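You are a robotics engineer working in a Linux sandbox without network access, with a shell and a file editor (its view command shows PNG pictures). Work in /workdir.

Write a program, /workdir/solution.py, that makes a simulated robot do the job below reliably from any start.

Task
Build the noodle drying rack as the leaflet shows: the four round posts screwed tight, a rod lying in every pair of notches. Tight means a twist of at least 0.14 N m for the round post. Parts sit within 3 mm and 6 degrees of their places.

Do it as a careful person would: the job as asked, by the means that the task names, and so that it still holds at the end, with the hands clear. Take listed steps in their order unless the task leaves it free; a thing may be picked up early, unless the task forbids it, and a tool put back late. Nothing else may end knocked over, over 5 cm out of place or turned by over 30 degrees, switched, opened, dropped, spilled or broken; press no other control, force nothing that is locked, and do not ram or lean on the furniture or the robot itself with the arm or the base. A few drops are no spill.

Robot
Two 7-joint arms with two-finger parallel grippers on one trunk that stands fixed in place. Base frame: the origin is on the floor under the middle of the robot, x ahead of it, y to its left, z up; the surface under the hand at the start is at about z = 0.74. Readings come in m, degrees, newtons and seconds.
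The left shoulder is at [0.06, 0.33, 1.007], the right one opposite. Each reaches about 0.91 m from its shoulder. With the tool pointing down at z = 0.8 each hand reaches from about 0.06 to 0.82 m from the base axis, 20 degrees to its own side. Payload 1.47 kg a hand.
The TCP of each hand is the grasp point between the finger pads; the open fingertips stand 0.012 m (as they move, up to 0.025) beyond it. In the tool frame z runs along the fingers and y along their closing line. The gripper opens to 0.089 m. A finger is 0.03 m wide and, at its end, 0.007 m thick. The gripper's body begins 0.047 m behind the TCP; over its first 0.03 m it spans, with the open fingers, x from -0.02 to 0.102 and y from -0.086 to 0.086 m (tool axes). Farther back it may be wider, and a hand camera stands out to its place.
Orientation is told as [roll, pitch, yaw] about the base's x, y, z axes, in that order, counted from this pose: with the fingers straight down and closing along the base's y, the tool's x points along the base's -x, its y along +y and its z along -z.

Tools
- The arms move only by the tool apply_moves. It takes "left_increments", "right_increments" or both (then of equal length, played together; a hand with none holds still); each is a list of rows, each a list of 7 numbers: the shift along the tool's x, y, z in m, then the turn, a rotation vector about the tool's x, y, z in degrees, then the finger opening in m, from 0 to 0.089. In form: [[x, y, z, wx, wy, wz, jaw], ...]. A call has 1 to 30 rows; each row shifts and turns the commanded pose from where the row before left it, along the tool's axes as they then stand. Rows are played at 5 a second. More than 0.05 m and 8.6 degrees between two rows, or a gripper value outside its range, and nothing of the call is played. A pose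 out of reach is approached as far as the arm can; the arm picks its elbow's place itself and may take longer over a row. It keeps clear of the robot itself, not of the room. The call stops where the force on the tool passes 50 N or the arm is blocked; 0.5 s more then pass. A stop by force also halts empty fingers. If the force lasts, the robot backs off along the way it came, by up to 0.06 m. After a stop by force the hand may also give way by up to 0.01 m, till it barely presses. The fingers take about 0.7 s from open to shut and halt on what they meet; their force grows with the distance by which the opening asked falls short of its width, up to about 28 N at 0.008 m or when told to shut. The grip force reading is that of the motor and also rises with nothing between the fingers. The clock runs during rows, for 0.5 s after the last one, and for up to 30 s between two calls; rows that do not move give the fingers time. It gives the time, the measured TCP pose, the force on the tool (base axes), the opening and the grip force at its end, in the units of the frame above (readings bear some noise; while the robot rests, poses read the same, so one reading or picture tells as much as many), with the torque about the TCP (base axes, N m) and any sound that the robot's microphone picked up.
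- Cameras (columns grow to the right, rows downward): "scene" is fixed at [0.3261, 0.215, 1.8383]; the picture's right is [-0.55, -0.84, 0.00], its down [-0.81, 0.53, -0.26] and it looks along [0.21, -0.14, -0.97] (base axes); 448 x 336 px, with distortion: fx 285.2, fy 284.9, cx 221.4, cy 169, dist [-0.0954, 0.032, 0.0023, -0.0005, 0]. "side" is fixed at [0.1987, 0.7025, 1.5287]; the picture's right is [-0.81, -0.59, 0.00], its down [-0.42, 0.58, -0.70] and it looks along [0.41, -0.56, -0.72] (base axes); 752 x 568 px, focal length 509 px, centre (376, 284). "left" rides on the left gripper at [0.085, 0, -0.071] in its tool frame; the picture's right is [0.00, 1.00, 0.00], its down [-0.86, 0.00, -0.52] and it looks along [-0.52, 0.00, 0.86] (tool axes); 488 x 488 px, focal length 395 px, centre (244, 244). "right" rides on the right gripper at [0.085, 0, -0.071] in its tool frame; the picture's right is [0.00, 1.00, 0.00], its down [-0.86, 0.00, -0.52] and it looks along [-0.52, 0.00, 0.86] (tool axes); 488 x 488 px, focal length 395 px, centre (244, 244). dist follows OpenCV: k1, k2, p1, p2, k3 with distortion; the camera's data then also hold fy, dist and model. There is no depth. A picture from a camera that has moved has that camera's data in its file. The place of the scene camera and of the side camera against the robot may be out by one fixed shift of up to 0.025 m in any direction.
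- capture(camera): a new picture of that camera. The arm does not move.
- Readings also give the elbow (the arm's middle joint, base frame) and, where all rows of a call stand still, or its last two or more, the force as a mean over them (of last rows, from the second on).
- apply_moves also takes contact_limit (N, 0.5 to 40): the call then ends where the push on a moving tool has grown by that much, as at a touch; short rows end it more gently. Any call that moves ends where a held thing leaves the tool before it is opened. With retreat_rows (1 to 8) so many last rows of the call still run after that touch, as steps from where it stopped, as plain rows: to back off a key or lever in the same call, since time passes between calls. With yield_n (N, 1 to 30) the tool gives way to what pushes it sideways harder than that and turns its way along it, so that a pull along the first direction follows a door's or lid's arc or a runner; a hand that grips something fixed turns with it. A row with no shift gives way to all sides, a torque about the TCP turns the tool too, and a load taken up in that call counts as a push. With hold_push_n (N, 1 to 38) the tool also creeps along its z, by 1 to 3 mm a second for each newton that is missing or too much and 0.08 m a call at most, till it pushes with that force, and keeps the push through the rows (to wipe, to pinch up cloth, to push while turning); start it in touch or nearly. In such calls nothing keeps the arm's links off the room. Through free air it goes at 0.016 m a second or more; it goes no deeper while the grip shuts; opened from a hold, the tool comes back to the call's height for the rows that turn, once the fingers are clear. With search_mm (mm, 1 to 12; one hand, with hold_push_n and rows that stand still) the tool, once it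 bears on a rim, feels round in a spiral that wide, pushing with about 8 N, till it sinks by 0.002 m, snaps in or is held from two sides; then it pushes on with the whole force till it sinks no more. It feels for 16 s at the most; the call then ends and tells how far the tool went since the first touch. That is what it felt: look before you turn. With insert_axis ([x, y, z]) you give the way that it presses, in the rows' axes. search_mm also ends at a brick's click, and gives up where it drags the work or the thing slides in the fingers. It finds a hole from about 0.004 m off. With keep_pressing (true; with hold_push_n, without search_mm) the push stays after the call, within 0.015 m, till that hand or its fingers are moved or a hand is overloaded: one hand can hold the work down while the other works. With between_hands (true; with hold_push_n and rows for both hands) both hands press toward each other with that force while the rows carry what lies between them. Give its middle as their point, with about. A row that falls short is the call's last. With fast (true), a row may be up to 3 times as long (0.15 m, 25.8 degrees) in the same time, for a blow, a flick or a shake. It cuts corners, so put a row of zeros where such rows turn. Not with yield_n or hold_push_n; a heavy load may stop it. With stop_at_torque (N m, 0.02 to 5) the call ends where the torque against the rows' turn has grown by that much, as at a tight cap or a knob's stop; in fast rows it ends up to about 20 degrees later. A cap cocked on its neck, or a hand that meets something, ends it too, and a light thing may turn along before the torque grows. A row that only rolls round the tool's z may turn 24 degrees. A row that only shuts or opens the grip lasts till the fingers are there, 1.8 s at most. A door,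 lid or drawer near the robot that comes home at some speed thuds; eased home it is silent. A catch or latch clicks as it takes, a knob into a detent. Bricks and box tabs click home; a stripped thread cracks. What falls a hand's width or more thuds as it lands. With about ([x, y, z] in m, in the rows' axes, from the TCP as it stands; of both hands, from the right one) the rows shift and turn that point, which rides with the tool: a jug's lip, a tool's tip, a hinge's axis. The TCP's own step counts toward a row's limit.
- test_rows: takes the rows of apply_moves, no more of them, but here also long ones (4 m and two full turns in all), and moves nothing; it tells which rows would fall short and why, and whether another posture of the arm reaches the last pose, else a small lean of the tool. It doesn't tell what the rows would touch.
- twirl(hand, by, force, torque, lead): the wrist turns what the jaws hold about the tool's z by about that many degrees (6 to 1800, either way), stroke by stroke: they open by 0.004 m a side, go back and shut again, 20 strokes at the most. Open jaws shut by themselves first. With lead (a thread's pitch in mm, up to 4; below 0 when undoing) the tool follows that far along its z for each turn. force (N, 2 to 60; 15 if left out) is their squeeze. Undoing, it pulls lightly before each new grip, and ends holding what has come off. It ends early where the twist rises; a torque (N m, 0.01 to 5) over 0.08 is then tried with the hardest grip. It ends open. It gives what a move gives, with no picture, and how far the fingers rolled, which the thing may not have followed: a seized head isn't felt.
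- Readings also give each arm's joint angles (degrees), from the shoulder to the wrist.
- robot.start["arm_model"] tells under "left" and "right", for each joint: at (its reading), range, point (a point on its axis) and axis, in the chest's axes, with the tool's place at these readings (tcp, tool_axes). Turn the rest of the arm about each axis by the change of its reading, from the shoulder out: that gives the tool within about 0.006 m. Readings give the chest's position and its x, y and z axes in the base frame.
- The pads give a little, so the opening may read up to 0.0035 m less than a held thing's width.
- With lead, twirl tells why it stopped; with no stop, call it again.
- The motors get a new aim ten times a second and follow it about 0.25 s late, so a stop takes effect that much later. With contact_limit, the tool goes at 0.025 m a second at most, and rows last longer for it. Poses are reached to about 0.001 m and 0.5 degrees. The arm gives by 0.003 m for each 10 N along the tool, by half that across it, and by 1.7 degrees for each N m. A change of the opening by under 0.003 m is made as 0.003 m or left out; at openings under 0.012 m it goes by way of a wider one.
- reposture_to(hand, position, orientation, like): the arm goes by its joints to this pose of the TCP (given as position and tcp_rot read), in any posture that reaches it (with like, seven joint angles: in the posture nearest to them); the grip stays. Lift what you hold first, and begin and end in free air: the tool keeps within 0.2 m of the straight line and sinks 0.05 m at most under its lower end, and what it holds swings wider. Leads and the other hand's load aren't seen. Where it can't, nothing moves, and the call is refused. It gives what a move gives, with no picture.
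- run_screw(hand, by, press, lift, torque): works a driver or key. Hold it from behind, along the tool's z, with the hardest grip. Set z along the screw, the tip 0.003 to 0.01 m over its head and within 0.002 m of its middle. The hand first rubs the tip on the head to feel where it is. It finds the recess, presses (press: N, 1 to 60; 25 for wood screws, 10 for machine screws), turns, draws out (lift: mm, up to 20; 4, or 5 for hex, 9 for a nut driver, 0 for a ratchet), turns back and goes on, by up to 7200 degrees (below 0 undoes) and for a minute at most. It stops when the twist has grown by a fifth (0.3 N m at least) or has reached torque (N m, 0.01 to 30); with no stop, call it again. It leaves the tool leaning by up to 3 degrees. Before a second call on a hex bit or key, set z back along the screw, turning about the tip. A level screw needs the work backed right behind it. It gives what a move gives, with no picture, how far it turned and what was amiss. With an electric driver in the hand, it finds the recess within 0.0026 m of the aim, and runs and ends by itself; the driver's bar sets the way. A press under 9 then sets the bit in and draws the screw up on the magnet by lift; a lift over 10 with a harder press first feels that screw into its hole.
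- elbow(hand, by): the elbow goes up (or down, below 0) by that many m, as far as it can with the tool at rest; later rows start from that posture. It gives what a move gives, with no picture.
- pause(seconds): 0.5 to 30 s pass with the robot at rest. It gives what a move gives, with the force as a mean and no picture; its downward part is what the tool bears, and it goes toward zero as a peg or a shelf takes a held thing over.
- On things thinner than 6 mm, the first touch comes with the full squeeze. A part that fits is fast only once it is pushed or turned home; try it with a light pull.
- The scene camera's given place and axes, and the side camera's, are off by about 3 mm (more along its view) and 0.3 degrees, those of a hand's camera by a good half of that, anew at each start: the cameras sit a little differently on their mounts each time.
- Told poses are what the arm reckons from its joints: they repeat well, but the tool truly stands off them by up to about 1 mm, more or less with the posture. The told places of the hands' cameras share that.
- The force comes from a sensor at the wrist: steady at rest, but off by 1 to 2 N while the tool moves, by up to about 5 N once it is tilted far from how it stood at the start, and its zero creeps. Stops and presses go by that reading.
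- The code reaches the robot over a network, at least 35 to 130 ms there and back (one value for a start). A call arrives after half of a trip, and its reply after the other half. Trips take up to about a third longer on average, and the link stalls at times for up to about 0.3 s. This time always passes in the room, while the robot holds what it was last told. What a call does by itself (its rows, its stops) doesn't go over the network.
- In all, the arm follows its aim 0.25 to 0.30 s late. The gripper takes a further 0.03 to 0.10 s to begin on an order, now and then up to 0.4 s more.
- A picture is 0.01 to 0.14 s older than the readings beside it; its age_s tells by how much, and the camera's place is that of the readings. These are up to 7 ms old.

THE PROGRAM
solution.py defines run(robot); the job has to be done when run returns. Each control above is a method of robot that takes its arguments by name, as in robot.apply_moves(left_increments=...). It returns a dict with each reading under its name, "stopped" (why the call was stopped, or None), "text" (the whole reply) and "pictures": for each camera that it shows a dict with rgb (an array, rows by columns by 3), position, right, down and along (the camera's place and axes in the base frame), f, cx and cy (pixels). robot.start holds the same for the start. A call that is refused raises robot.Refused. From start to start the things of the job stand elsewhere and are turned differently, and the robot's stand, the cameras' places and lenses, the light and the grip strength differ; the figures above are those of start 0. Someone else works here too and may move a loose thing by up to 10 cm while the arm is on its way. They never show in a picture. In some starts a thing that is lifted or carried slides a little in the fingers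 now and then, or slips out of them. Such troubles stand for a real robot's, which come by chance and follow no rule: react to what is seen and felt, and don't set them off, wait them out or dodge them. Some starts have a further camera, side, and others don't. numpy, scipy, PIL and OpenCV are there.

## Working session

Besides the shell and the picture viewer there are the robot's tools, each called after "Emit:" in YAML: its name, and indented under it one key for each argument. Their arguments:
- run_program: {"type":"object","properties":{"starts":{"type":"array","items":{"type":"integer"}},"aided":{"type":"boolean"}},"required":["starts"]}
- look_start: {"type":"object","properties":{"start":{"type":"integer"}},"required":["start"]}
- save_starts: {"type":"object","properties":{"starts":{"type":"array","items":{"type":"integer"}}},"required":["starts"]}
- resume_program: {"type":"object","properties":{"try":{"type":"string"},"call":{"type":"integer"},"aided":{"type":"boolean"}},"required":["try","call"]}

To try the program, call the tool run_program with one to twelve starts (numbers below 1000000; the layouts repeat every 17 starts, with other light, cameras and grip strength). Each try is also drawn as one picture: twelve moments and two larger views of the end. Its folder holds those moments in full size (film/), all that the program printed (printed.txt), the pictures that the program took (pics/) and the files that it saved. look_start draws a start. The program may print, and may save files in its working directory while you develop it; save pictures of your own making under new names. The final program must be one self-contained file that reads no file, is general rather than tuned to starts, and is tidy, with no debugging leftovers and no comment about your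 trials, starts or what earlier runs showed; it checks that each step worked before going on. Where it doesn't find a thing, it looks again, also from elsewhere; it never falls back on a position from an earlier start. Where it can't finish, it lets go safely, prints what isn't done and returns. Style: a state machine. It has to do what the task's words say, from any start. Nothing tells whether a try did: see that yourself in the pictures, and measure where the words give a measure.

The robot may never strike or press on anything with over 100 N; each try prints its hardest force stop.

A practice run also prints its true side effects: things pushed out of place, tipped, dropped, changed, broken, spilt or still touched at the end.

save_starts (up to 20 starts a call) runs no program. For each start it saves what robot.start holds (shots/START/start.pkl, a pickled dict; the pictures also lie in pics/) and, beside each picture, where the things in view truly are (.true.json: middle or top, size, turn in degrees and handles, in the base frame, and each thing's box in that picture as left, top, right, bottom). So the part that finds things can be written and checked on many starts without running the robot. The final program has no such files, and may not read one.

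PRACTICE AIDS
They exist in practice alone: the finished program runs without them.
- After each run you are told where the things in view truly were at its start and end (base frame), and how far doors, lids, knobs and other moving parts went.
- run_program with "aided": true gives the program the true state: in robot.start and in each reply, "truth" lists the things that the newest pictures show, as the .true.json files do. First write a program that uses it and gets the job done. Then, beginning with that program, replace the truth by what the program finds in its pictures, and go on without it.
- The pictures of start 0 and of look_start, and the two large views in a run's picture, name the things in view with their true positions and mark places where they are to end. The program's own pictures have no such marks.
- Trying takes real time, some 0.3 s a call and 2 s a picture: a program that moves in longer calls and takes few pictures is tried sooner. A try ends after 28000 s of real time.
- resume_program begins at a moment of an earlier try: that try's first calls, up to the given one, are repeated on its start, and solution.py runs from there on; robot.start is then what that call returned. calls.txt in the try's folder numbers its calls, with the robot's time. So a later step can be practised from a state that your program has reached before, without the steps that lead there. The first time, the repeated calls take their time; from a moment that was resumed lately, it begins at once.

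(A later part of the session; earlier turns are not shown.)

```bash
cd /workdir; ls runs/022_start130 runs/022_start130/film | head -40; dev/lg 022_start130 803 868 140 | grep -v "fit "; grep -c "^.* ADJUST " runs/019_start*/log.txt runs/022_start*/log.txt
```

```text
runs/022_start130:
calls.pkl
calls.txt
film
film.png
log.txt
pics
printed.txt
solution.py

runs/022_start130/film:
00_0s.png
01_57s.png
02_132s.png
03_215s.png
04_337s.png
05_518s.png
06_714s.png
07_986s.png
08_1224s.png
09_1511s.png
10_1768s.png
11_2125s.png
 803 1577.3 APPROACH left step 4 rod at [0.0 -0.051 0.117]
 803 1577.3 plan left [0.6098 0.0323 0.8872] cost 1.1 lean [-0. 0.] [-0.0321 0.5429] grip [0. 0. 0.014] CARRY
 804 1581.5 l 14 p [0.4882 0.0387 1.2124] [0.3 27.9 163.7] F [0.1 0.9 0.3] T [-0.13 0.05 -0.06] w 0.0887 j [-10 40 15] 
 805 1583.1 reposture left [0.4886 0.0394 1.2116] [0.4 28.0 163.7] [30.8 -10.0 6.3 97.5 -9.0 66.2 22.7] 
 807 1585.0 l 4 p [0.5499 0.0437 1.1151] [-0.2 27.9 165.3] F [0.1 0.9 0.2] T [-0.13 0.05 -0.07] w 0.0887 j [28 5 23] 
 809 1588.5 l 14 p [0.6113 0.0333 0.9718] [0.1 0.1 93.4] F [0.2 0.0 0.0] T [-0.02 0.04 -0.01] w 0.0207 j [ 21 10 -55] 
 810 1588.5 GRASP left step 4 rod at [0.0 -0.051 0.117]
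 811 1593.2 l 19 p [0.6108 0.0331 0.9006] [-0.1 -0.4 93.3] F [0.2 0.0 0.0] T [-0.01 0.03 -0.01] w 0.0207 j [ 21 10 -54] cl4.0 
 813 1594.3 l 1 p [0.6107 0.0329 0.9009] [-0.1 -0.4 93.3] F [-0.6 -0.6 0.1] T [0.03 0.07 -0.02] w 0.0116 j [ 21 10 -55] 
 814 1595.5 l 3 p [0.6109 0.0336 0.9358] [-0.1 -0.4 93.3] F [0.2 -0.1 -0.6] T [0.0 0.04 -0.01] w 0.0116 j [ 21 10 -55] 
 814 1595.5 CARRY left step 4 rod at [0.0 -0.051 0.117]
 815 1599.6 l 17 p [0.5782 0.0172 1.1144] [0.2 -0.4 93.1] F [-1.2 2.5 3.0] T [-0.1 0.18 -0.15] w 0.0116 j [ 26 11 -53] 
 816 1599.6 SEAT left step 4 rod at [0.0 -0.051 0.117]
 817 1605.4 l 25 p [0.611 0.0287 1.0318] [-0.3 -0.9 93.3] F [0.3 -0.2 -0.5] T [0.02 0.06 -0.01] w 0.0116 j [ 23 11 -55] cl8.0 
 818 1611.8 l 25 p [0.6106 0.0293 0.9117] [-0.3 -0.9 93.3] F [0.2 -0.1 -0.7] T [0.05 0.05 -0.01] w 0.0116 j [ 21 11 -54] cl8.0 
 819 1614.6 l 11 p [0.6102 0.0286 0.8928] [-0.3 -0.6 93.9] F [0.3 0.8 0.8] T [-0.15 0.02 0.02] w 0.0116 j [ 21 11 -53] cl8.0 
 820 1616.0 l 3 p [0.6101 0.0288 0.8912] [-0.3 -0.6 93.8] F [0.1 0.3 -0.3] T [-0.01 0.05 -0.01] w 0.0207 j [ 21 11 -53] 
 821 1617.4 l 4 p [0.6101 0.0283 0.9216] [0.0 -0.8 93.4] F [0.1 -0.3 -0.4] T [0.02 0.02 0.0] w 0.0207 j [ 21 11 -54] 
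 822 1618.8 l 4 p [0.6102 0.0283 0.9666] [0.0 -0.8 93.3] F [0.1 -0.4 0.0] T [0.04 0.03 -0.01] w 0.0207 j [ 21 11 -54] 
 822 1618.8 CHECK left step 4 rod at [0.0 -0.051 0.117]
 823 1618.8 CHOOSE left step 4 rod at [0.0 -0.051 0.117]
 824 1618.8 APPROACH left step 4 rod at [0.0 -0.017 0.117]
 824 1618.8 plan left [0.5782 0.0293 0.884 ] cost 0.8 lean [-0. 0.] [-0. 0.] grip [0. 0. 0.014] ADJUST
 825 1622.5 l 14 p [0.4903 0.0382 1.2114] [0.1 27.7 163.6] F [0.3 0.9 0.0] T [-0.14 0.07 -0.07] w 0.0887 j [26 11 22] 
 827 1624.1 l 3 p [0.5185 0.0404 1.112] [0.2 28.0 164.7] F [0.2 0.9 -0.1] T [-0.13 0.04 -0.06] w 0.0887 j [24 10 24] 
 829 1627.8 l 14 p [0.5791 0.0262 0.9685] [-0.2 0.1 93.4] F [0.3 -0.2 -0.2] T [0.02 0.06 -0.01] w 0.0213 j [ 23 10 -54] 
 830 1627.8 GRASP left step 4 rod at [0.0 -0.017 0.117]
 831 1632.3 l 19 p [0.578 0.0262 0.8978] [0.1 -0.2 93.9] F [0.1 0.1 -0.3] T [-0.02 0.04 -0.02] w 0.0213 j [ 23 9 -52] cl4.0 
 833 1633.4 l 1 p [0.5773 0.026 0.898] [0.2 -0.2 93.7] F [-2.2 -0.4 0.4] T [0.0 0.11 -0.14] w 0.0116 j [ 23 10 -53] 
 833 1633.4 ADJUST left step 4 rod at [0.0 -0.017 0.117]
 834 1634.6 l 3 p [0.5769 0.0247 0.8989] [0.1 -0.3 93.8] F [-0.5 0.5 -0.9] T [0.02 0.09 -0.11] w 0.0116 j [ 23 9 -52] cl4.0 
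 835 1636.0 l 3 p [0.5769 0.0247 0.899] [0.1 -0.2 93.8] F [0.3 0.0 -0.1] T [0.0 0.05 -0.02] w 0.0217 j [ 23 10 -52] 
 836 1637.3 l 4 p [0.577 0.0238 0.9295] [0.1 -0.3 93.8] F [0.7 0.0 0.1] T [-0.02 0.12 -0.02] w 0.0217 j [ 23 10 -52] 
 837 1638.9 l 4 p [0.5767 0.024 0.9749] [0.0 -0.2 93.8] F [0.6 -0.1 -0.2] T [0.0 0.1 -0.01] w 0.0217 j [ 23 10 -53] 
 837 1638.9 CHECK left step 4 rod at [0.0 -0.017 0.117]
 838 1638.9 CHOOSE left step 4 rod at [0.0 -0.017 0.117]
 839 1638.9 APPROACH left step 4 rod at [0.0 0.017 0.117]
 839 1638.9 plan left [0.5444 0.027 0.8846] cost 0.7 lean [-0. 0.] [-0. 0.] grip [0. 0. 0.014] ADJUST
 840 1642.5 l 14 p [0.4892 0.0381 1.2115] [0.0 28.0 163.4] F [0.4 1.2 0.0] T [-0.16 0.06 -0.09] w 0.0883 j [27 10 22] 
 842 1644.1 l 3 p [0.4845 0.0396 1.1125] [0.0 28.1 163.5] F [0.4 0.8 -0.2] T [-0.12 0.06 -0.06] w 0.0883 j [26 10 25] 
 844 1647.6 l 14 p [0.5441 0.0244 0.9681] [-0.3 0.1 93.8] F [0.1 0.0 -0.1] T [-0.01 0.03 -0.03] w 0.0213 j [ 24 10 -52] 
 845 1647.6 GRASP left step 4 rod at [0.0 0.017 0.117]
 846 1652.1 l 19 p [0.5437 0.0251 0.8981] [0.1 -0.3 93.7] F [0.3 -0.3 0.2] T [0.03 0.05 0.0] w 0.0213 j [ 26 7 -52] cl4.0 
 848 1653.2 l 1 p [0.5434 0.0254 0.8979] [0.1 -0.3 93.6] F [-1.2 -0.3 -0.2] T [0.0 0.07 -0.09] w 0.0116 j [ 26 7 -52] 
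 848 1653.2 ADJUST left step 4 rod at [0.0 0.017 0.117]
 849 1655.2 l 3 p [0.5424 0.0236 0.8987] [0.1 -0.3 93.7] F [0.2 0.1 -0.7] T [-0.02 0.01 -0.04] w 0.0116 j [ 26 7 -52] cl4.0 
 850 1656.6 l 3 p [0.5424 0.0236 0.8988] [0.1 -0.3 93.7] F [0.1 0.0 -0.2] T [-0.02 0.02 -0.01] w 0.0217 j [ 26 7 -52] 
 851 1658.0 l 4 p [0.5423 0.0237 0.9292] [0.1 -0.3 93.7] F [0.1 -0.2 -0.1] T [0.02 0.03 0.0] w 0.0213 j [ 26 7 -52] 
 852 1659.4 l 4 p [0.5424 0.0235 0.9745] [0.0 -0.2 93.7] F [0.5 -0.3 -0.4] T [0.03 0.09 -0.02] w 0.0217 j [ 26 8 -52] 
 852 1659.4 CHECK left step 4 rod at [0.0 0.017 0.117]
 853 1659.4 CHOOSE left step 4 rod at [0.0 0.017 0.117]
 854 1659.4 APPROACH left step 4 rod at [0.0 0.051 0.117]
 854 1659.4 plan left [0.5098 0.0268 0.8867] cost 0.7 lean [-0. 0.] [-0. 0.] grip [0. 0. 0.014] ADJUST
 855 1663.2 l 14 p [0.4898 0.0381 1.2117] [0.0 27.9 163.4] F [0.3 0.9 0.2] T [-0.13 0.05 -0.07] w 0.0887 j [29 8 22] 
 857 1664.9 l 4 p [0.4501 0.0399 1.1138] [0.0 28.4 162.4] F [0.0 1.5 0.1] T [-0.19 0.06 -0.1] w 0.0887 j [29 10 26] 
 859 1668.2 l 13 p [0.5097 0.0251 0.9716] [0.1 0.1 93.5] F [0.2 -0.6 0.1] T [0.07 0.04 0.0] w 0.0207 j [ 29 6 -52] 
 860 1668.2 GRASP left step 4 rod at [0.0 0.051 0.117]
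 861 1672.8 l 19 p [0.5099 0.0258 0.9007] [0.1 0.1 93.6] F [0.5 -0.2 0.0] T [0.01 0.08 -0.01] w 0.0207 j [ 29 6 -51] cl4.0 
 863 1674.0 l 1 p [0.5094 0.0256 0.9006] [0.2 0.1 93.5] F [-1.4 -0.2 0.2] T [-0.03 0.09 -0.06] w 0.0116 j [ 29 6 -51] 
 863 1674.0 ADJUST left step 4 rod at [0.0 0.051 0.117]
 864 1675.2 l 3 p [0.5095 0.0218 0.9027] [0.0 0.1 93.6] F [0.2 -0.3 -0.1] T [0.03 0.04 -0.01] w 0.0116 j [ 29 6 -51] cl4.0 
 865 1676.6 l 3 p [0.5095 0.0218 0.9027] [0.1 0.1 93.6] F [0.2 -0.1 0.1] T [0.0 0.03 -0.01] w 0.0203 j [ 29 6 -51] 
 866 1678.0 l 4 p [0.5093 0.0222 0.9318] [0.0 0.1 93.6] F [0.3 -0.4 -0.1] T [0.04 0.06 -0.01] w 0.0203 j [ 29 6 -51] 
 867 1679.4 l 4 p [0.5093 0.0222 0.9773] [0.0 0.2 93.6] F [0.1 -0.1 -0.2] T [0.0 0.02 -0.01] w 0.0203 j [ 29 6 -51] 
 867 1679.4 CHECK left step 4 rod at [0.0 0.051 0.117]
 868 1679.4 INSPECT left step 4 rod at [0.0 0.051 0.117]
runs/019_start104/log.txt:3
runs/019_start105/log.txt:3
runs/019_start106/log.txt:1
runs/019_start108/log.txt:6
runs/019_start109/log.txt:9
runs/019_start110/log.txt:0
runs/019_start112/log.txt:0
runs/019_start113/log.txt:2
runs/022_start114/log.txt:6
runs/022_start115/log.txt:5
runs/022_start116/log.txt:0
runs/022_start117/log.txt:3
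runs/022_start118/log.txt:7
runs/022_start125/log.txt:3
runs/022_start127/log.txt:4
runs/022_start129/log.txt:2
runs/022_start130/log.txt:9
```

```bash
cd /workdir && wc -l src/*.py && cat build.sh && cat src/a_head.py src/b_parts.py
```

```text
   108 src/a_head.py
   206 src/b_parts.py
   150 src/c2_search.py
   197 src/c_vision.py
   193 src/d_arm.py
   318 src/e_scene.py
   280 src/f_plan.py
   550 src/g_states.py
  2002 total
#!/bin/bash
cd /workdir
cat src/a_head.py src/b_parts.py src/c_vision.py src/c2_search.py src/d_arm.py src/e_scene.py src/f_plan.py src/g_states.py > final.py
if [ "$1" = final ]; then cp final.py solution.py; else cat final.py dev/hook.py "$@" > solution.py; fi
python3 -m py_compile solution.py && (python3 -m pyflakes final.py 2>/dev/null; wc -l final.py)
"""Builds the noodle drying rack with two arms and their hand cameras.

The job is a state machine (see Builder).  Parts are found and measured by fitting
edge models to the pictures; each one is picked, carried, set in place by feel and
then checked by eye.  Lengths are in metres, angles in degrees, poses are 4 x 4 matrices.
"""
import contextlib
import enum
import functools
import itertools
from collections import namedtuple

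import cv2
import numpy as np
from scipy.spatial.transform import Rotation


# ---------------------------------------------------------------- geometry

X, Y, Z = np.eye(3)
FINGERS_DOWN = np.diag([-1.0, 1.0, -1.0])


def turn(axis, degrees=1.0):
    """Rotation matrix about `axis`, by its length times `degrees`."""
    return cv2.Rodrigues(np.radians(np.asarray(axis, float) * degrees))[0]


def pose(position=(0, 0, 0), rotation=None):
    result = np.eye(4)
    result[:3, 3] = position
    if rotation is not None:
        result[:3, :3] = rotation
    return result


def inverse(a):
    return pose(-a[:3, :3].T @ a[:3, 3], a[:3, :3].T)


def shifted(a, by):
    result = a.copy()
    result[..., :3, 3] += by
    return result


def turned(a, centre, axis, degrees):
    """Pose `a` turned about a line through `centre`."""
    return pose(centre, turn(axis, degrees)) @ shifted(a, -np.asarray(centre))


def carried(a, points):
    """Points given in frame `a`, expressed in that frame's parent."""
    return np.asarray(points, float) @ a[:3, :3].T + a[:3, 3]


def rotation_vector(rotation):
    return Rotation.from_matrix(rotation).as_rotvec(degrees=True)


def length(v):
    return np.linalg.norm(v, axis=-1)


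def unit(v):
    return v / np.maximum(length(v), 1e-12)[..., None]


def wrapped(angle, period=360.0):
    return (angle + period / 2) % period - period / 2


def heading(v):
    return np.degrees(np.arctan2(v[..., 1], v[..., 0]))


def toward(angle):
    return np.array([np.cos(np.radians(angle)), np.sin(np.radians(angle)), 0.0])


def angle_between(a, b):
    return np.degrees(np.arccos(np.clip(unit(a) @ unit(b), -1.0, 1.0)))


def likeness(poses, to):
    """How much the axes of the poses are like those of `to`: 3 where they are the same."""
    return np.sum(np.asarray(poses)[..., :3, :3] * to[:3, :3], (-2, -1))


def nearest(poses, to):
    return np.argmax(likeness(poses, to))


def hand_rotation(yaw, lean=(0.0, 0.0)):
    """Tool axes for fingers turned by `yaw` and leaning by the horizontal vector `lean`."""
    return turn([lean[1], -lean[0], 0.0]) @ turn(Z, yaw) @ FINGERS_DOWN


def yaw_of(tool):
    """The yaw that `hand_rotation` takes, for one tool pose or a stack of them."""
    across, fingers = tool[..., :3, 0], tool[..., :3, 2]
    return heading(-across - (fingers - Z) * across[..., 2:] / (1.0001 - fingers[..., 2:]))


def lean_of(tool):
    """The lean that `hand_rotation` takes, for one tool pose or a stack of them."""
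    return unit(tool[..., :2, 2]) * angle_between(tool[..., :3, 2], -Z)[..., None]


# ---------------------------------------------------------------- the parts

TABLE, TRAY, BASE_TOP = 0.740, 0.748, 0.766
BASE_HALF = np.array([0.150, 0.110])
HOLES = [(x, y) for x in (-0.125, 0.125) for y in (-0.085, 0.085)]
NOTCHES = (-0.051, -0.017, 0.017, 0.051)
POST, RAIL_BODY, ROD_RADIUS = 0.095, 0.016, 0.006
TENON, STUD, PIN = 0.014, 0.028, 0.024
POST_HALF = 0.01087     # as a post with its eased edges shows in a picture


class Shape:
    """A body made of convex solids, with points along its edges and a chain of balls for clearance."""

    def __init__(self, name):
        self.name = name
        self.solids, self.flanks = [], []
        self.edges, self.balls = np.zeros((0, 4, 3)), np.zeros((0, 4))

    def edge(self, a, b, face, other_face, spacing=0.004):
        count = max(1, round(length(b - a) / spacing))
        samples = [[a + (b - a) * (k + 0.5) / count, unit(b - a), face, other_face] for k in range(count)]
        self.edges = np.concatenate([self.edges, samples])

    def prism(self, profile, half_width, middle=0.0, glued=False):
        """A convex (x, z) polygon drawn out along y; if glued, its first side lies on another solid."""
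        corners = np.array([[x, middle, z] for x, z in profile])
        normals = unit(np.cross(np.roll(corners, -1, 0) - corners, Y))
        normals *= np.sign(np.sum(normals * (corners - corners.mean(0)), 1))[:, None]
        for k, (a, b) in enumerate(zip(corners, np.roll(corners, -1, 0))):
            self.edge(a - half_width * Y, a + half_width * Y, normals[k], normals[k - 1])
            for side in (-1, 1) if k or not glued else ():
                self.edge(a + side * half_width * Y, b + side * half_width * Y, normals[k], side * Y)
        offsets = np.append(np.sum(normals * corners, 1), [half_width + middle, half_width - middle])
        self.solids.append((np.vstack([normals, Y, -Y]), offsets))
        return self

    def box(self, x, y, z):
        profile = [(x[0], z[0]), (x[1], z[0]), (x[1], z[1]), (x[0], z[1])]
        return self.prism(profile, abs(y[1] - y[0]) / 2, (y[0] + y[1]) / 2)

    def ring(self, centre, axis, radius, sides, slopes=(90.0, 90.0)):
        """A round edge between two faces whose normals rise toward `axis` by these angles."""
        across = turn(axis, 180.0 / sides) @ np.roll(axis, 1)
        for k in range(sides):
            out = turn(axis, 360.0 * (k + 0.5) / sides) @ across
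            along = np.cross(axis, out) * radius * np.tan(np.pi / sides)
            middle = np.asarray(centre) + radius * out
            faces = [toward(slope)[0] * out + toward(slope)[1] * axis for slope in slopes]
            self.edge(middle - along, middle + along, *faces, spacing=0.003)
        return self

    def lathe(self, *profile):
        """A convex solid turned about z, from (radius, height) points in rising order."""
        profile = np.array(profile)
        slopes = [-90.0, *(heading(np.diff(profile, axis=0)) - 90.0), 90.0]
        normals, offsets = [-Z, Z], [-profile[0, 1], profile[-1, 1]]
        for (radius, height), below, above in zip(profile, slopes, slopes[1:]):
            self.ring(height * Z, Z, radius, 16 if radius > 0.005 else 6, (below, above))
        for low, high, slope in zip(profile, profile[1:], slopes[1:]):
            out, up, _ = toward(slope)
            normals += [out * toward(angle) + up * Z for angle in range(0, 360, 30)]
            offsets += [0.965 * low[0] * out + low[1] * up] * 12
            count = max(1, round(length(high - low) / 0.004))
            self.flanks += [(*(low + (high - low) * (k + 0.5) / count), out, up) for k in range(count)]
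        self.solids.append((np.array(normals), np.array(offsets)))
        return self

    def chain(self, radius, low, high, x=0.0, y=0.0):
        heights = np.linspace(low, high, 1 + int(np.ceil((high - low) / 0.008)))
        self.balls = np.vstack([self.balls, [[x, y, z, radius] for z in heights]])
        return self

    def outline(self, eye):
        """Points and directions of the edges that face an eye at `eye`."""
        sight = unit(eye - self.edges[:, 0])
        facing = np.einsum("nk,nfk->nf", sight, self.edges[:, 2:]).max(1) > 0.03
        points, directions = [self.edges[facing, 0]], [self.edges[facing, 1]]
        radius, height, out, up = np.reshape(self.flanks, (-1, 4, 1)).transpose(1, 0, 2)
        cosine = (radius * out + (height - eye[2]) * up) / (out * length(eye[:2]) + 1e-9)
        grazed = np.abs(cosine[:, 0]) < 1.0
        for side in (-1, 1):
            ahead = toward(heading(eye))
            rim = cosine * ahead + side * np.sqrt(np.maximum(1 - cosine ** 2, 0.0)) * np.cross(Z, ahead)
            points.append((radius * rim + height * Z)[grazed])
            directions.append((out * Z - up * rim)[grazed])
        return np.concatenate(points), np.concatenate(directions)

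    def hides(self, eye, points, margin):
        """Which points lie behind the body, grown by `margin`, as seen from `eye`."""
        hidden = np.zeros(len(points), bool)
        for normals, offsets in self.solids:
            rate = (points - eye) @ normals.T
            crossing = (offsets + margin - normals @ eye) / np.where(rate == 0, 1e-12, rate)
            enters = np.where(rate < 0, crossing, 0.0).max(1)
            leaves = np.where(rate >= 0, crossing, 1.0).min(1)
            hidden |= enters < np.minimum(leaves, 1.0)
        return hidden


def base_shape():
    """Origin in the middle of the top face, x along the long side."""
    shape = Shape("base").box((-BASE_HALF[0], BASE_HALF[0]), (-BASE_HALF[1], BASE_HALF[1]), (TABLE - BASE_TOP, 0.0))
    for x, y in HOLES:
        shape.ring((x, y, 0.0), Z, 0.00735, 4)
    for x, y in itertools.product((-0.1, 0.0, 0.1), (-0.06, 0.0, 0.06)):
        shape.chain(0.013, -0.013, -0.013, x, y)
    return shape


def square_post_shape():
    """Origin in the middle of the shoulder, z toward the stud."""
    shape = Shape("square post").box((-POST_HALF, POST_HALF), (-POST_HALF, POST_HALF), (0.0, POST))
    shape.box((-0.007, 0.007), (-0.007, 0.007), (-TENON, 0.0)).lathe((0.003, POST), (0.003, POST + STUD - 0.001))
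    return shape.chain(0.007, -0.007, 0.0).chain(0.012, 0.011, POST - 0.011).chain(0.003, POST, POST + STUD - 0.003)


def round_post_shape():
    """Origin in the middle of the threaded end, z toward the pin."""
    shape = Shape("round post").lathe((POST_HALF, 0.001), (POST_HALF, POST - 0.001))
    shape.lathe((0.003, POST), (0.003, POST + PIN - 0.001))
    return shape.chain(0.011, 0.010, POST - 0.010).chain(0.003, POST, POST + PIN - 0.003)


def rail_shape():
    """Origin in the middle of the underside, x toward the teeth, z along the rail."""
    shape = Shape("rail").box((0.0, RAIL_BODY), (-0.011, 0.011), (-0.102, 0.102))
    tooth = [(0.016, 0.007), (0.016, 0.012), (0.025, 0.012), (0.025, 0.009), (0.023, 0.007)]
    for notch, side in itertools.product(NOTCHES, (-1, 1)):
        shape.prism([(x, notch + side * z) for x, z in tooth], 0.011, glued=True)
    for z in (-0.085, 0.085):
        shape.ring((RAIL_BODY, 0, z), X, 0.0041, 10).ring((0, 0, z), -X, 0.0041, 10)
    for y in (-0.003, 0.003):
        shape.chain(0.008, -0.094, 0.094, 0.008, y).chain(0.008, -0.056, 0.056, 0.017, y)
    return shape


def rod_shape():
    """Origin in the middle, z along the rod."""
    head = [(ROD_RADIUS, 0.1418), (0.0085, 0.144), (0.0085, 0.1515), (0.005, 0.155)]
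    shape = Shape("rod").lathe((ROD_RADIUS, -0.1418), (ROD_RADIUS, 0.1418)).chain(ROD_RADIUS, -0.140, 0.140)
    shape.lathe(*head).lathe(*[(radius, -height) for radius, height in reversed(head)])
    return shape.chain(0.0085, -0.148, -0.148).chain(0.0085, 0.148, 0.148)


BASE, SQUARE_POST, ROUND_POST, RAIL, ROD = (
    base_shape(), square_post_shape(), round_post_shape(), rail_shape(), rod_shape())


class Part:
    """A thing of some shape and where it is believed to be."""

    def __init__(self, shape, where):
        self.shape, self.pose = shape, where

    @property
    def middle(self):
        return carried(self.pose, self.shape.balls[:, :3].mean(0))

    def balls(self):
        return np.column_stack([carried(self.pose, self.shape.balls[:, :3]), self.shape.balls[:, 3]])


def finger_tip(opening):
    """How far the fingertips stand beyond the tool point."""
    return np.interp(opening, (0.03, 0.05, 0.07, 0.089), (0.025, 0.023, 0.019, 0.012))


@functools.lru_cache(maxsize=64)
def hand_boxes(opening):
    """The hand as boxes (x, y and z ranges) in the tool frame: fingers first, then links, palm, camera, wrist."""
    inner, tip = opening / 2, finger_tip(opening)
    knuckle = np.interp(opening, (0.0, 0.089), (0.054, 0.086))
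    finger = [((-0.015, 0.015), (inner, inner + 0.007), (tip - 0.010, tip)),
              ((-0.015, 0.015), (inner, inner + 0.012), (tip - 0.040, tip - 0.010)),
              ((-0.015, 0.015), (inner + 0.002, inner + 0.020), (-0.047, tip - 0.040)),
              ((-0.010, 0.010), (inner + 0.012, (inner + 0.020 + knuckle) / 2), (-0.060, tip - 0.050)),
              ((-0.008, 0.008), (inner + 0.012, knuckle), (-0.080, tip - 0.060))]
    boxes = [(x, sorted(side * np.array(y)), z) for x, y, z in finger for side in (-1, 1)]
    return np.array(boxes + [((-0.028, 0.028), (-0.053, 0.053), (-0.080, -0.046)),
                             ((-0.056, 0.040), (-0.053, 0.053), (-0.180, -0.077)),
                             ((0.040, 0.104), (-0.018, 0.018), (-0.120, -0.056)),
                             ((-0.065, 0.065), (-0.065, 0.065), (-0.300, -0.180))])


@functools.lru_cache(maxsize=64)
def hand_corners(opening):
    return np.array([corner for box in hand_boxes(opening) for corner in itertools.product(*box)])


def hand_gap(boxes, tool, balls):
    """The smallest gap between some of the hand's boxes and any of the balls."""
    balls = balls[length(balls[:, :3] - carried(tool, (0, 0, -0.1))) < 0.25]
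    local = carried(inverse(tool), balls[:, :3])[:, None]
    gaps = length(np.maximum(np.maximum(boxes[..., 0] - local, local - boxes[..., 1]), 0.0)) - balls[:, 3:]
    return gaps.min(initial=1.0)


def fingers(tool, opening):
    """The fingers as a part, for what they hide from the camera."""
    shape = Shape("fingers")
    for box in hand_boxes(opening)[:10]:
        shape.solids.append((np.vstack([np.eye(3), -np.eye(3)]), np.concatenate([box[:, 1], -box[:, 0]])))
    return Part(shape, tool)
```

```bash
cd /workdir && cat src/c_vision.py src/c2_search.py
```

```text
# ---------------------------------------------------------------- measuring in pictures

FAINT_EDGE = 0.03       # change of brightness per pixel, as a share of the brightness
GLARE = 245
TABLE_TONE = np.array([1.255, 1.0, 0.715])
Fit = namedtuple("Fit", "motion score seen mount")


def edge_field(image):
    """Colour gradients as a doubled-angle vector field, so that an edge's sign does not matter."""
    gx, gy = (cv2.Sobel(image, cv2.CV_32F, *order, scale=0.125) for order in ((1, 0), (0, 1)))
    return np.dstack([(gx * gx - gy * gy).mean(2), (2 * gx * gy).mean(2)])


def material(colour):
    """Which colours are those of plain wood, and which those of the red-brown rails."""
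    red, green, blue = np.moveaxis(colour + 1.0, -1, 0)
    warmth, redness = (red - blue) / (red + blue), (red - green) / (red + green)
    warm = (warmth > 0.12) & (redness > 0.24 * warmth)
    return warm & (redness <= 0.56 * warmth), warm & (redness > 0.56 * warmth)


def white_balance(pictures):
    """Gains that give the table top, the commonest warm colour, its usual tone."""
    colours = np.concatenate([picture["rgb"][:280:4, ::4].reshape(-1, 3) for picture in pictures]) + 1.0
    colours = colours[colours.max(1) < GLARE]
    ratios = colours / colours[:, 1:2]
    warmth = ratios[:, 0] / ratios[:, 2]
    return TABLE_TONE / np.median(ratios[warmth > np.median(warmth) * 0.9], 0)


def true_colour(rgb, balance):
    """The balanced picture; where its red has burnt out, that is restored as for wood."""
    colour = (rgb * balance).astype(np.float32)
    red, green, blue = np.moveaxis(colour, -1, 0)
    as_wood = green * np.minimum((green / (blue + 1.0)) ** 0.55, 1.3)
    colour[..., 0] = np.where(rgb[..., 0] > GLARE, np.maximum(red, as_wood), red)
    return colour


def saturated(squared_contrast, faint=FAINT_EDGE):
    squared_contrast = np.maximum(squared_contrast, 0.0)
    return squared_contrast / (squared_contrast + faint ** 2)


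def sampled(image, pixels):
    pixels = pixels.astype(np.float32)
    return cv2.remap(image, pixels[..., 0], pixels[..., 1], cv2.INTER_LINEAR, borderMode=cv2.BORDER_REPLICATE)


class View:
    """A hand camera's picture, with its place and with what the hand itself hides."""

    def __init__(self, picture, in_hand, camera, mount, balance):
        axes = np.column_stack([picture["right"], picture["down"], picture["along"]])
        self.pose = pose(picture["position"], Rotation.from_matrix(axes).as_matrix()) @ mount
        self.focal, self.centre = picture["f"], np.array([picture["cx"], picture["cy"]]) - 0.5
        self.colour = true_colour(picture["rgb"], balance)
        self.in_hand, self.camera = in_hand, camera
        doubled = cv2.resize(self.colour, None, fx=2, fy=2, interpolation=cv2.INTER_CUBIC)
        self.field = 4 * edge_field(cv2.GaussianBlur(doubled, (0, 0), 1.3))
        self.light = cv2.GaussianBlur(self.colour.mean(2), (0, 0), 3) + 20

    def project(self, points):
        local = carried(inverse(self.pose), points)
        return self.centre + self.focal * local[..., :2] / np.maximum(local[..., 2:], 1e-3)

    def covers(self, pixels, border=4):
        return np.all((pixels > border) & (pixels < np.array(self.light.shape[::-1]) - 1 - border), -1)

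    def unhidden(self, points, parts, margin):
        free = np.ones(len(points), bool)
        for part in parts:
            frame = inverse(part.pose)
            free[free] = ~part.shape.hides(carried(frame, self.pose[:3, 3]), carried(frame, points[free]), margin)
        return free

    def silhouette(self, parts):
        """A mask of the pixels that show `parts`, with their rims."""
        mask = np.zeros(self.light.shape, np.uint8)
        for part in parts:
            balls = part.balls()
            depths = carried(inverse(self.pose), balls[:, :3])[:, 2]
            for pixel, radius, depth in zip(self.project(balls[:, :3]), balls[:, 3], depths):
                if depth > 0.05:
                    cv2.circle(mask, np.rint(pixel).astype(int).tolist(), int(self.focal * (radius + 0.002) / depth + 1.5), 1, -1)
        return mask

    def outline(self, parts, others):
        """Visible edge points of `parts` in the room, and the edges' normals in the picture."""
        points, directions = [], []
        for part in parts:
            local, along = part.shape.outline(carried(inverse(part.pose), self.pose[:3, 3]))
            points.append(carried(part.pose, local))
            directions.append(along @ part.pose[:3, :3].T)
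        points, directions = np.concatenate(points), np.concatenate(directions)
        run = self.project(points + 1e-3 * directions) - self.project(points)
        keep = self.covers(self.project(points)) & (length(run) > 0.15)
        keep[keep] = self.unhidden(points[keep], parts, -0.0003)
        keep[keep] = self.unhidden(points[keep], self.in_hand, 0.002)
        keep[keep] = self.unhidden(points[keep], others, 0.0002)
        return points[keep], unit(run[keep]) @ np.array([[0.0, 1.0], [-1.0, 0.0]])

    def contrast(self, pixels, normals, offsets):
        """Squared contrast of edges along `normals`, at `offsets` pixels from `pixels`."""
        field = sampled(self.field, 2 * (pixels[:, None] + offsets[:, None] * normals[:, None]) + 0.5)
        nx, ny = normals.T[..., None]
        return (field[..., 0] * (nx * nx - ny * ny) + field[..., 1] * 2 * nx * ny) / sampled(self.light, pixels[:, None]) ** 2


def small_motion(values, frame):
    """A shift (m) and a turn (degrees) along the axes of `frame` and about its origin."""
    axes, origin = frame[:3, :3], frame[:3, 3]
    spin = turn(axes @ values[3:6])
    return pose(origin - spin @ origin + axes @ values[:3], spin)


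def edge_peaks(contrast, offsets):
    """Strength and exact offset of the local maxima along each row of `contrast`."""
    level = np.sqrt(np.maximum(contrast, 0.0))
    before, after = np.roll(level, 1, 1), np.roll(level, -1, 1)
    is_peak = (level > before) & (level >= after)
    is_peak[:, [0, -1]] = False
    shift = 0.5 * (after - before) / np.maximum(2 * level - before - after, 1e-9)
    return saturated(contrast) * is_peak, offsets + np.clip(shift, -0.5, 0.5) * (offsets[1] - offsets[0])


def best_guess(strength, offsets, slopes):
    """Of many trial motions, in units of the spread, the one that lays the outline on most edges."""
    random = np.random.default_rng(0)
    best = np.zeros(slopes.shape[1])
    rows = np.arange(len(slopes))[::1 + len(slopes) // 300]
    for scale, blur in ((1.0, 1.6), (0.35, 1.0)):
        width = blur / (offsets[1] - offsets[0])
        reach = np.arange(-int(3 * width), int(3 * width) + 1)
        near = np.max([np.roll(strength[rows], k, 1) * np.exp(-0.5 * (k / width) ** 2) for k in reach], 0)
        trials = best + scale * np.vstack([0 * best, random.normal(size=(3000, len(best)))])
        columns = np.rint((trials @ slopes[rows].T - offsets[0]) / (offsets[1] - offsets[0])).astype(int)
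        merit = near[np.arange(len(rows)), np.clip(columns, 0, len(offsets) - 1)].mean(1)
        best = trials[np.argmax(merit - 0.004 * np.sum(trials ** 2, 1))]
    return best


def fit(parts, views, others, frame, spread, within=np.inf, mount_spread=None):
    """The rigid motion of `parts` that best lays their outlines on the edges in `views`.

    `spread` gives the expected shifts and turns along the axes of `frame`; only edges `within` that distance
    of its origin count.  With `mount_spread` the camera's place on the hand is fitted as well.
    """
    spread = np.concatenate([spread, np.zeros(6) if mount_spread is None else mount_spread])
    free = np.flatnonzero(spread)
    state = np.zeros(len(free))

    def motions(values):
        full = np.zeros(12)
        full[free] = values * spread[free]
        return small_motion(full[:6], frame), small_motion(full[6:], np.eye(4))

    def pixels_at(values, view, points):
        motion, mount = motions(values)
        return view.project(carried(view.pose @ inverse(view.pose @ mount) @ motion, points))

    score, seen = 0.0, 0
    for searching in (True, False, False):
        motion = motions(state)[0]
        moved = [Part(part.shape, motion @ part.pose) for part in parts]
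        samples = []
        for view in views:
            points, normals = view.outline(moved, others)
            points = carried(inverse(motion), points)
            close = length(points - frame[:3, 3]) < within
            if close.sum() >= 8:
                points, normals = points[close], normals[close]
                pixels = pixels_at(state, view, points)
                slopes = [np.sum((pixels_at(state + 0.01 * step, view, points) - pixels) * normals, 1) / 0.01
                          for step in np.eye(len(free))]
                samples.append((view, pixels, normals, np.column_stack(slopes)))
        if not samples:
            return Fit(np.eye(4), 0.0, 0, np.eye(4))
        slopes = np.concatenate([sample[3] for sample in samples])
        span = np.clip(np.ceil(2.5 * length(slopes).max()), 6, 60) if searching else 6
        offsets = np.arange(-span, span + 0.1, 0.5)
        strength, place = edge_peaks(np.concatenate([view.contrast(pixels, normals, offsets)
                                                     for view, pixels, normals, _ in samples]), offsets)
        change = best_guess(strength, offsets, slopes) if searching else np.zeros(len(free))
        rows = np.arange(len(slopes))
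        for tolerance in (2.0, 1.5, 1.2, 1.0, 0.8, 0.8):
            support = strength * np.exp(-0.5 * ((place - (slopes @ change)[:, None]) / tolerance) ** 2)
            choice = support.argmax(1)
            weight = support[rows, choice]
            weighted = slopes.T * weight / 1.5 ** 2
            change = np.linalg.solve(weighted @ slopes + np.eye(len(free)), weighted @ place[rows, choice] - state)
        state, score, seen = state + change, weight.mean(), len(rows)
    motion, mount = motions(state)
    return Fit(motion, score, seen, mount)


# ---------------------------------------------------------------- searching the table

CELL = 0.002
FEATURES = ("upright", "wood", "red wood")
LYING = np.array([[0.0, 0.0, 1.0], [0.0, -1.0, 0.0], [1.0, 0.0, 0.0]])     # z along the table, x up

# How a part can rest: its axes, the height of its origin over what carries it, and the headings to try.
Rest = namedtuple("Rest", "rotation height headings")
STANDING = {SQUARE_POST: Rest(np.eye(3), TENON, range(0, 90, 10)), ROUND_POST: Rest(np.eye(3), 0.0, [0])}
RESTS = {BASE: [Rest(np.eye(3), BASE_TOP - TABLE, np.arange(0, 180, 1.5))],
         SQUARE_POST: [STANDING[SQUARE_POST], Rest(LYING, 0.011, range(0, 360, 4))],
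         ROUND_POST: [STANDING[ROUND_POST], Rest(LYING, 0.011, range(0, 360, 4))],
         RAIL: [Rest(LYING, 0.0, range(0, 180, 3)), Rest(LYING @ turn(Z, 90), 0.011, range(0, 360, 3)),
                Rest(LYING @ turn(Z, 180), 0.025, range(0, 180, 3))],
         ROD: [Rest(LYING, 0.012, np.arange(0, 180, 1.5))]}


def leaning_rests(shape):
    """The ways in which a part can lie with one end propped up on something."""
    span = np.ptp(shape.balls[:, 2])
    lifts = np.arange(0.018, 0.47 * span, 0.018)
    for rest, lift in itertools.product(RESTS[shape], [*lifts, *-lifts] if shape in STANDING else lifts):
        if rest is not STANDING.get(shape):
            rotation = turn(Y, np.degrees(np.arcsin(lift / span))) @ rest.rotation
            yield Rest(rotation, -np.min(shape.edges[:, 0] @ rotation[2]), np.arange(0, 360, rest.headings[1]))


def spread_out(items, count):
    return items[np.linspace(0, len(items) - 1, count).astype(int)]


def mean_at(maps, offsets):
    """For every cell, the mean of the maps' values at their offsets from that cell."""
    total = np.zeros_like(maps[0])
    rows, columns = total.shape
    for values, (i, j) in zip(maps, np.rint(offsets[:, :2] / CELL).astype(int)):
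        source = values[max(i, 0):rows + min(i, 0), max(j, 0):columns + min(j, 0)]
        total[max(-i, 0):rows - max(i, 0), max(-j, 0):columns - max(j, 0)] += source
    return total / len(maps)


class Survey:
    """Several views laid onto level planes, to look for resting parts where none of the `known` ones is."""

    grid = np.dstack(np.meshgrid(np.arange(0.24, 0.96, CELL), np.arange(-0.76, 0.76, CELL), indexing="ij"))

    def __init__(self, views, known=()):
        self.views = views
        self.unexplained = [1 - view.silhouette(known) for view in views]
        self.levels, self.maps = {}, {}

    def layers(self, height):
        """For each view: the cells it spans, its colours there and where they count."""
        points = np.dstack([self.grid, np.full(self.grid.shape[:2], height)])
        for view, unexplained in zip(self.views, self.unexplained):
            coarse = points[::4, ::4]
            valid = view.covers(view.project(coarse), 6)
            valid[valid] = view.unhidden(coarse[valid], view.in_hand, 0.003)
            if valid.sum() > 20:
                cells = tuple(slice(4 * index.min(), 4 * index.max() + 1) for index in np.nonzero(valid))
                pixels = view.project(points[cells])
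                valid = np.kron(valid, np.ones((4, 4), np.uint8))[cells]
                valid = cv2.erode(valid, np.ones((3, 3))) * view.covers(pixels) * sampled(unexplained, pixels)
                yield view, cells, sampled(cv2.GaussianBlur(view.colour, (0, 0), 0.8), pixels), valid

    def colours(self, height):
        total, count = np.zeros((*self.grid.shape[:2], 3)), np.zeros(self.grid.shape[:2])
        for _, cells, colour, valid in self.layers(height):
            total[cells] += colour * valid[..., None]
            count[cells] += valid
        return total / np.maximum(count, 1)[..., None]

    def evidence(self, level, kind):
        """How well the views agree at a height (cm) on one of the FEATURES or on a level edge's heading."""
        if level not in self.levels:
            total, count = np.zeros((*self.grid.shape[:2], 5), np.float32), np.zeros(self.grid.shape[:2], np.float32)
            for view, cells, colour, valid in self.layers(level / 100):
                field = edge_field(colour) / (cv2.GaussianBlur(colour.mean(2), (0, 0), 2)[..., None] + 20) ** 2
                field = unit(field) * saturated(length(field), 1.5 * FAINT_EDGE)[..., None]
                away = 2 * np.radians(heading(self.grid[cells] - view.pose[:2, 3]))
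                upright = field[..., 0] * np.cos(away) - field[..., 1] * np.sin(away)
                total[cells] += np.dstack([upright, *material(colour), field]) * valid[..., None]
                count[cells] += valid
            self.levels[level] = total / (count[..., None] + 0.3)
        if (level, kind) not in self.maps:
            weights = np.eye(5)[FEATURES.index(kind)] if kind in FEATURES else np.array([0, 0, 0, *toward(-2 * kind)[:2]])
            agreement = np.maximum(self.levels[level] @ weights.astype(np.float32), 0.0)
            self.maps[level, kind] = cv2.GaussianBlur(agreement, (0, 0), 0.7)
        return self.maps[level, kind]

    def support(self, points, kinds, height):
        """For a part's origin over every cell, the mean evidence at its `points`."""
        maps = [self.evidence(round(100 * (height + point[2])), kind) for point, kind in zip(points, kinds)]
        return mean_at(maps, points)

    def candidates(self, shape, rest, floor, count):
        """The likeliest poses of `shape` resting in this way on something at height `floor`."""
        above = rest.rotation.T @ (3.0 * Z + 0.001 * X)
        points, directions = shape.outline(above)
        keep = ~shape.hides(above, points, -0.0003) & (np.abs(directions @ rest.rotation[2]) < 0.5)
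        points, directions = points[keep] @ rest.rotation.T, directions[keep] @ rest.rotation.T
        groups = [np.flatnonzero((np.abs(directions[:, 0]) > 0.7) == lengthwise) for lengthwise in (True, False)]
        chosen = np.concatenate([spread_out(group, size) for group, size in zip(groups, (40, 24))])
        corners = np.array(list(itertools.product((-0.011, 0.011), (-0.011, 0.011), np.arange(0.01, POST, 0.02))))
        inside = spread_out(shape.balls[shape.balls[:, 3] > 0.005, :3], 9) @ rest.rotation.T
        height = floor + rest.height
        best, best_heading = np.zeros((2, *self.grid.shape[:2]), np.float32)
        for angle in rest.headings:
            headings = 15 * (np.rint((heading(directions[chosen]) + angle) / 15).astype(int) % 12)
            total = self.support(points[chosen] @ turn(Z, angle).T, headings, height)
            if rest is STANDING[SQUARE_POST]:
                total = 0.35 * total + self.support(corners @ turn(Z, angle).T, itertools.repeat("upright"), height)
            total *= self.support(inside @ turn(Z, angle).T, itertools.repeat(FEATURES[1 + (shape is RAIL)]), height)
            best_heading[total > best] = angle
            best = np.maximum(best, total)
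        peaks = np.argwhere((best == cv2.dilate(best, np.ones((9, 9)))) & (best > 0.08))
        peaks = peaks[np.argsort(-best[tuple(peaks.T)])[:count]]
        return [Part(shape, pose([*self.grid[i, j], height], turn(Z, best_heading[i, j]) @ rest.rotation))
                for i, j in peaks]


def from_one_camera(part, views):
    """The views of the camera that sees more of the part; the two arms never quite agree."""
    groups = [[view for view in views if view.camera == camera] for camera in ("left", "right")]
    return max(groups, key=lambda group: sum(view.covers(view.project(part.balls()[:, :3])).mean() for view in group))


def has_its_colour(part, score, views, others):
    """Whether the part's place shows the part's colour; the better its outline matched, the less of that is asked."""
    right = []
    for view in views:
        balls = part.balls()[part.shape.balls[:, 3] > 0.005]
        points = balls[:, :3] + balls[:, 3:] * unit(view.pose[:3, 3] - balls[:, :3])
        points = points[view.covers(view.project(points))]
        points = points[view.unhidden(points, view.in_hand + others, 0.002)]
        if len(points):
            right.extend(material(sampled(view.colour, view.project(points)[None])[0])[part.shape is RAIL])
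    return np.mean(right or [0]) > np.interp(score, (0.5, 0.65), (0.6, 0.25))


def lowest(part):
    return np.min(part.balls() @ (0, 0, 1, -1))


def overlap(a, b):
    """How deep two parts reach into each other (below zero: the gap between them)."""
    first, second = a.balls(), b.balls()
    return (first[:, 3:] + second[:, 3] - length(first[:, None, :3] - second[:, :3])).max()
```

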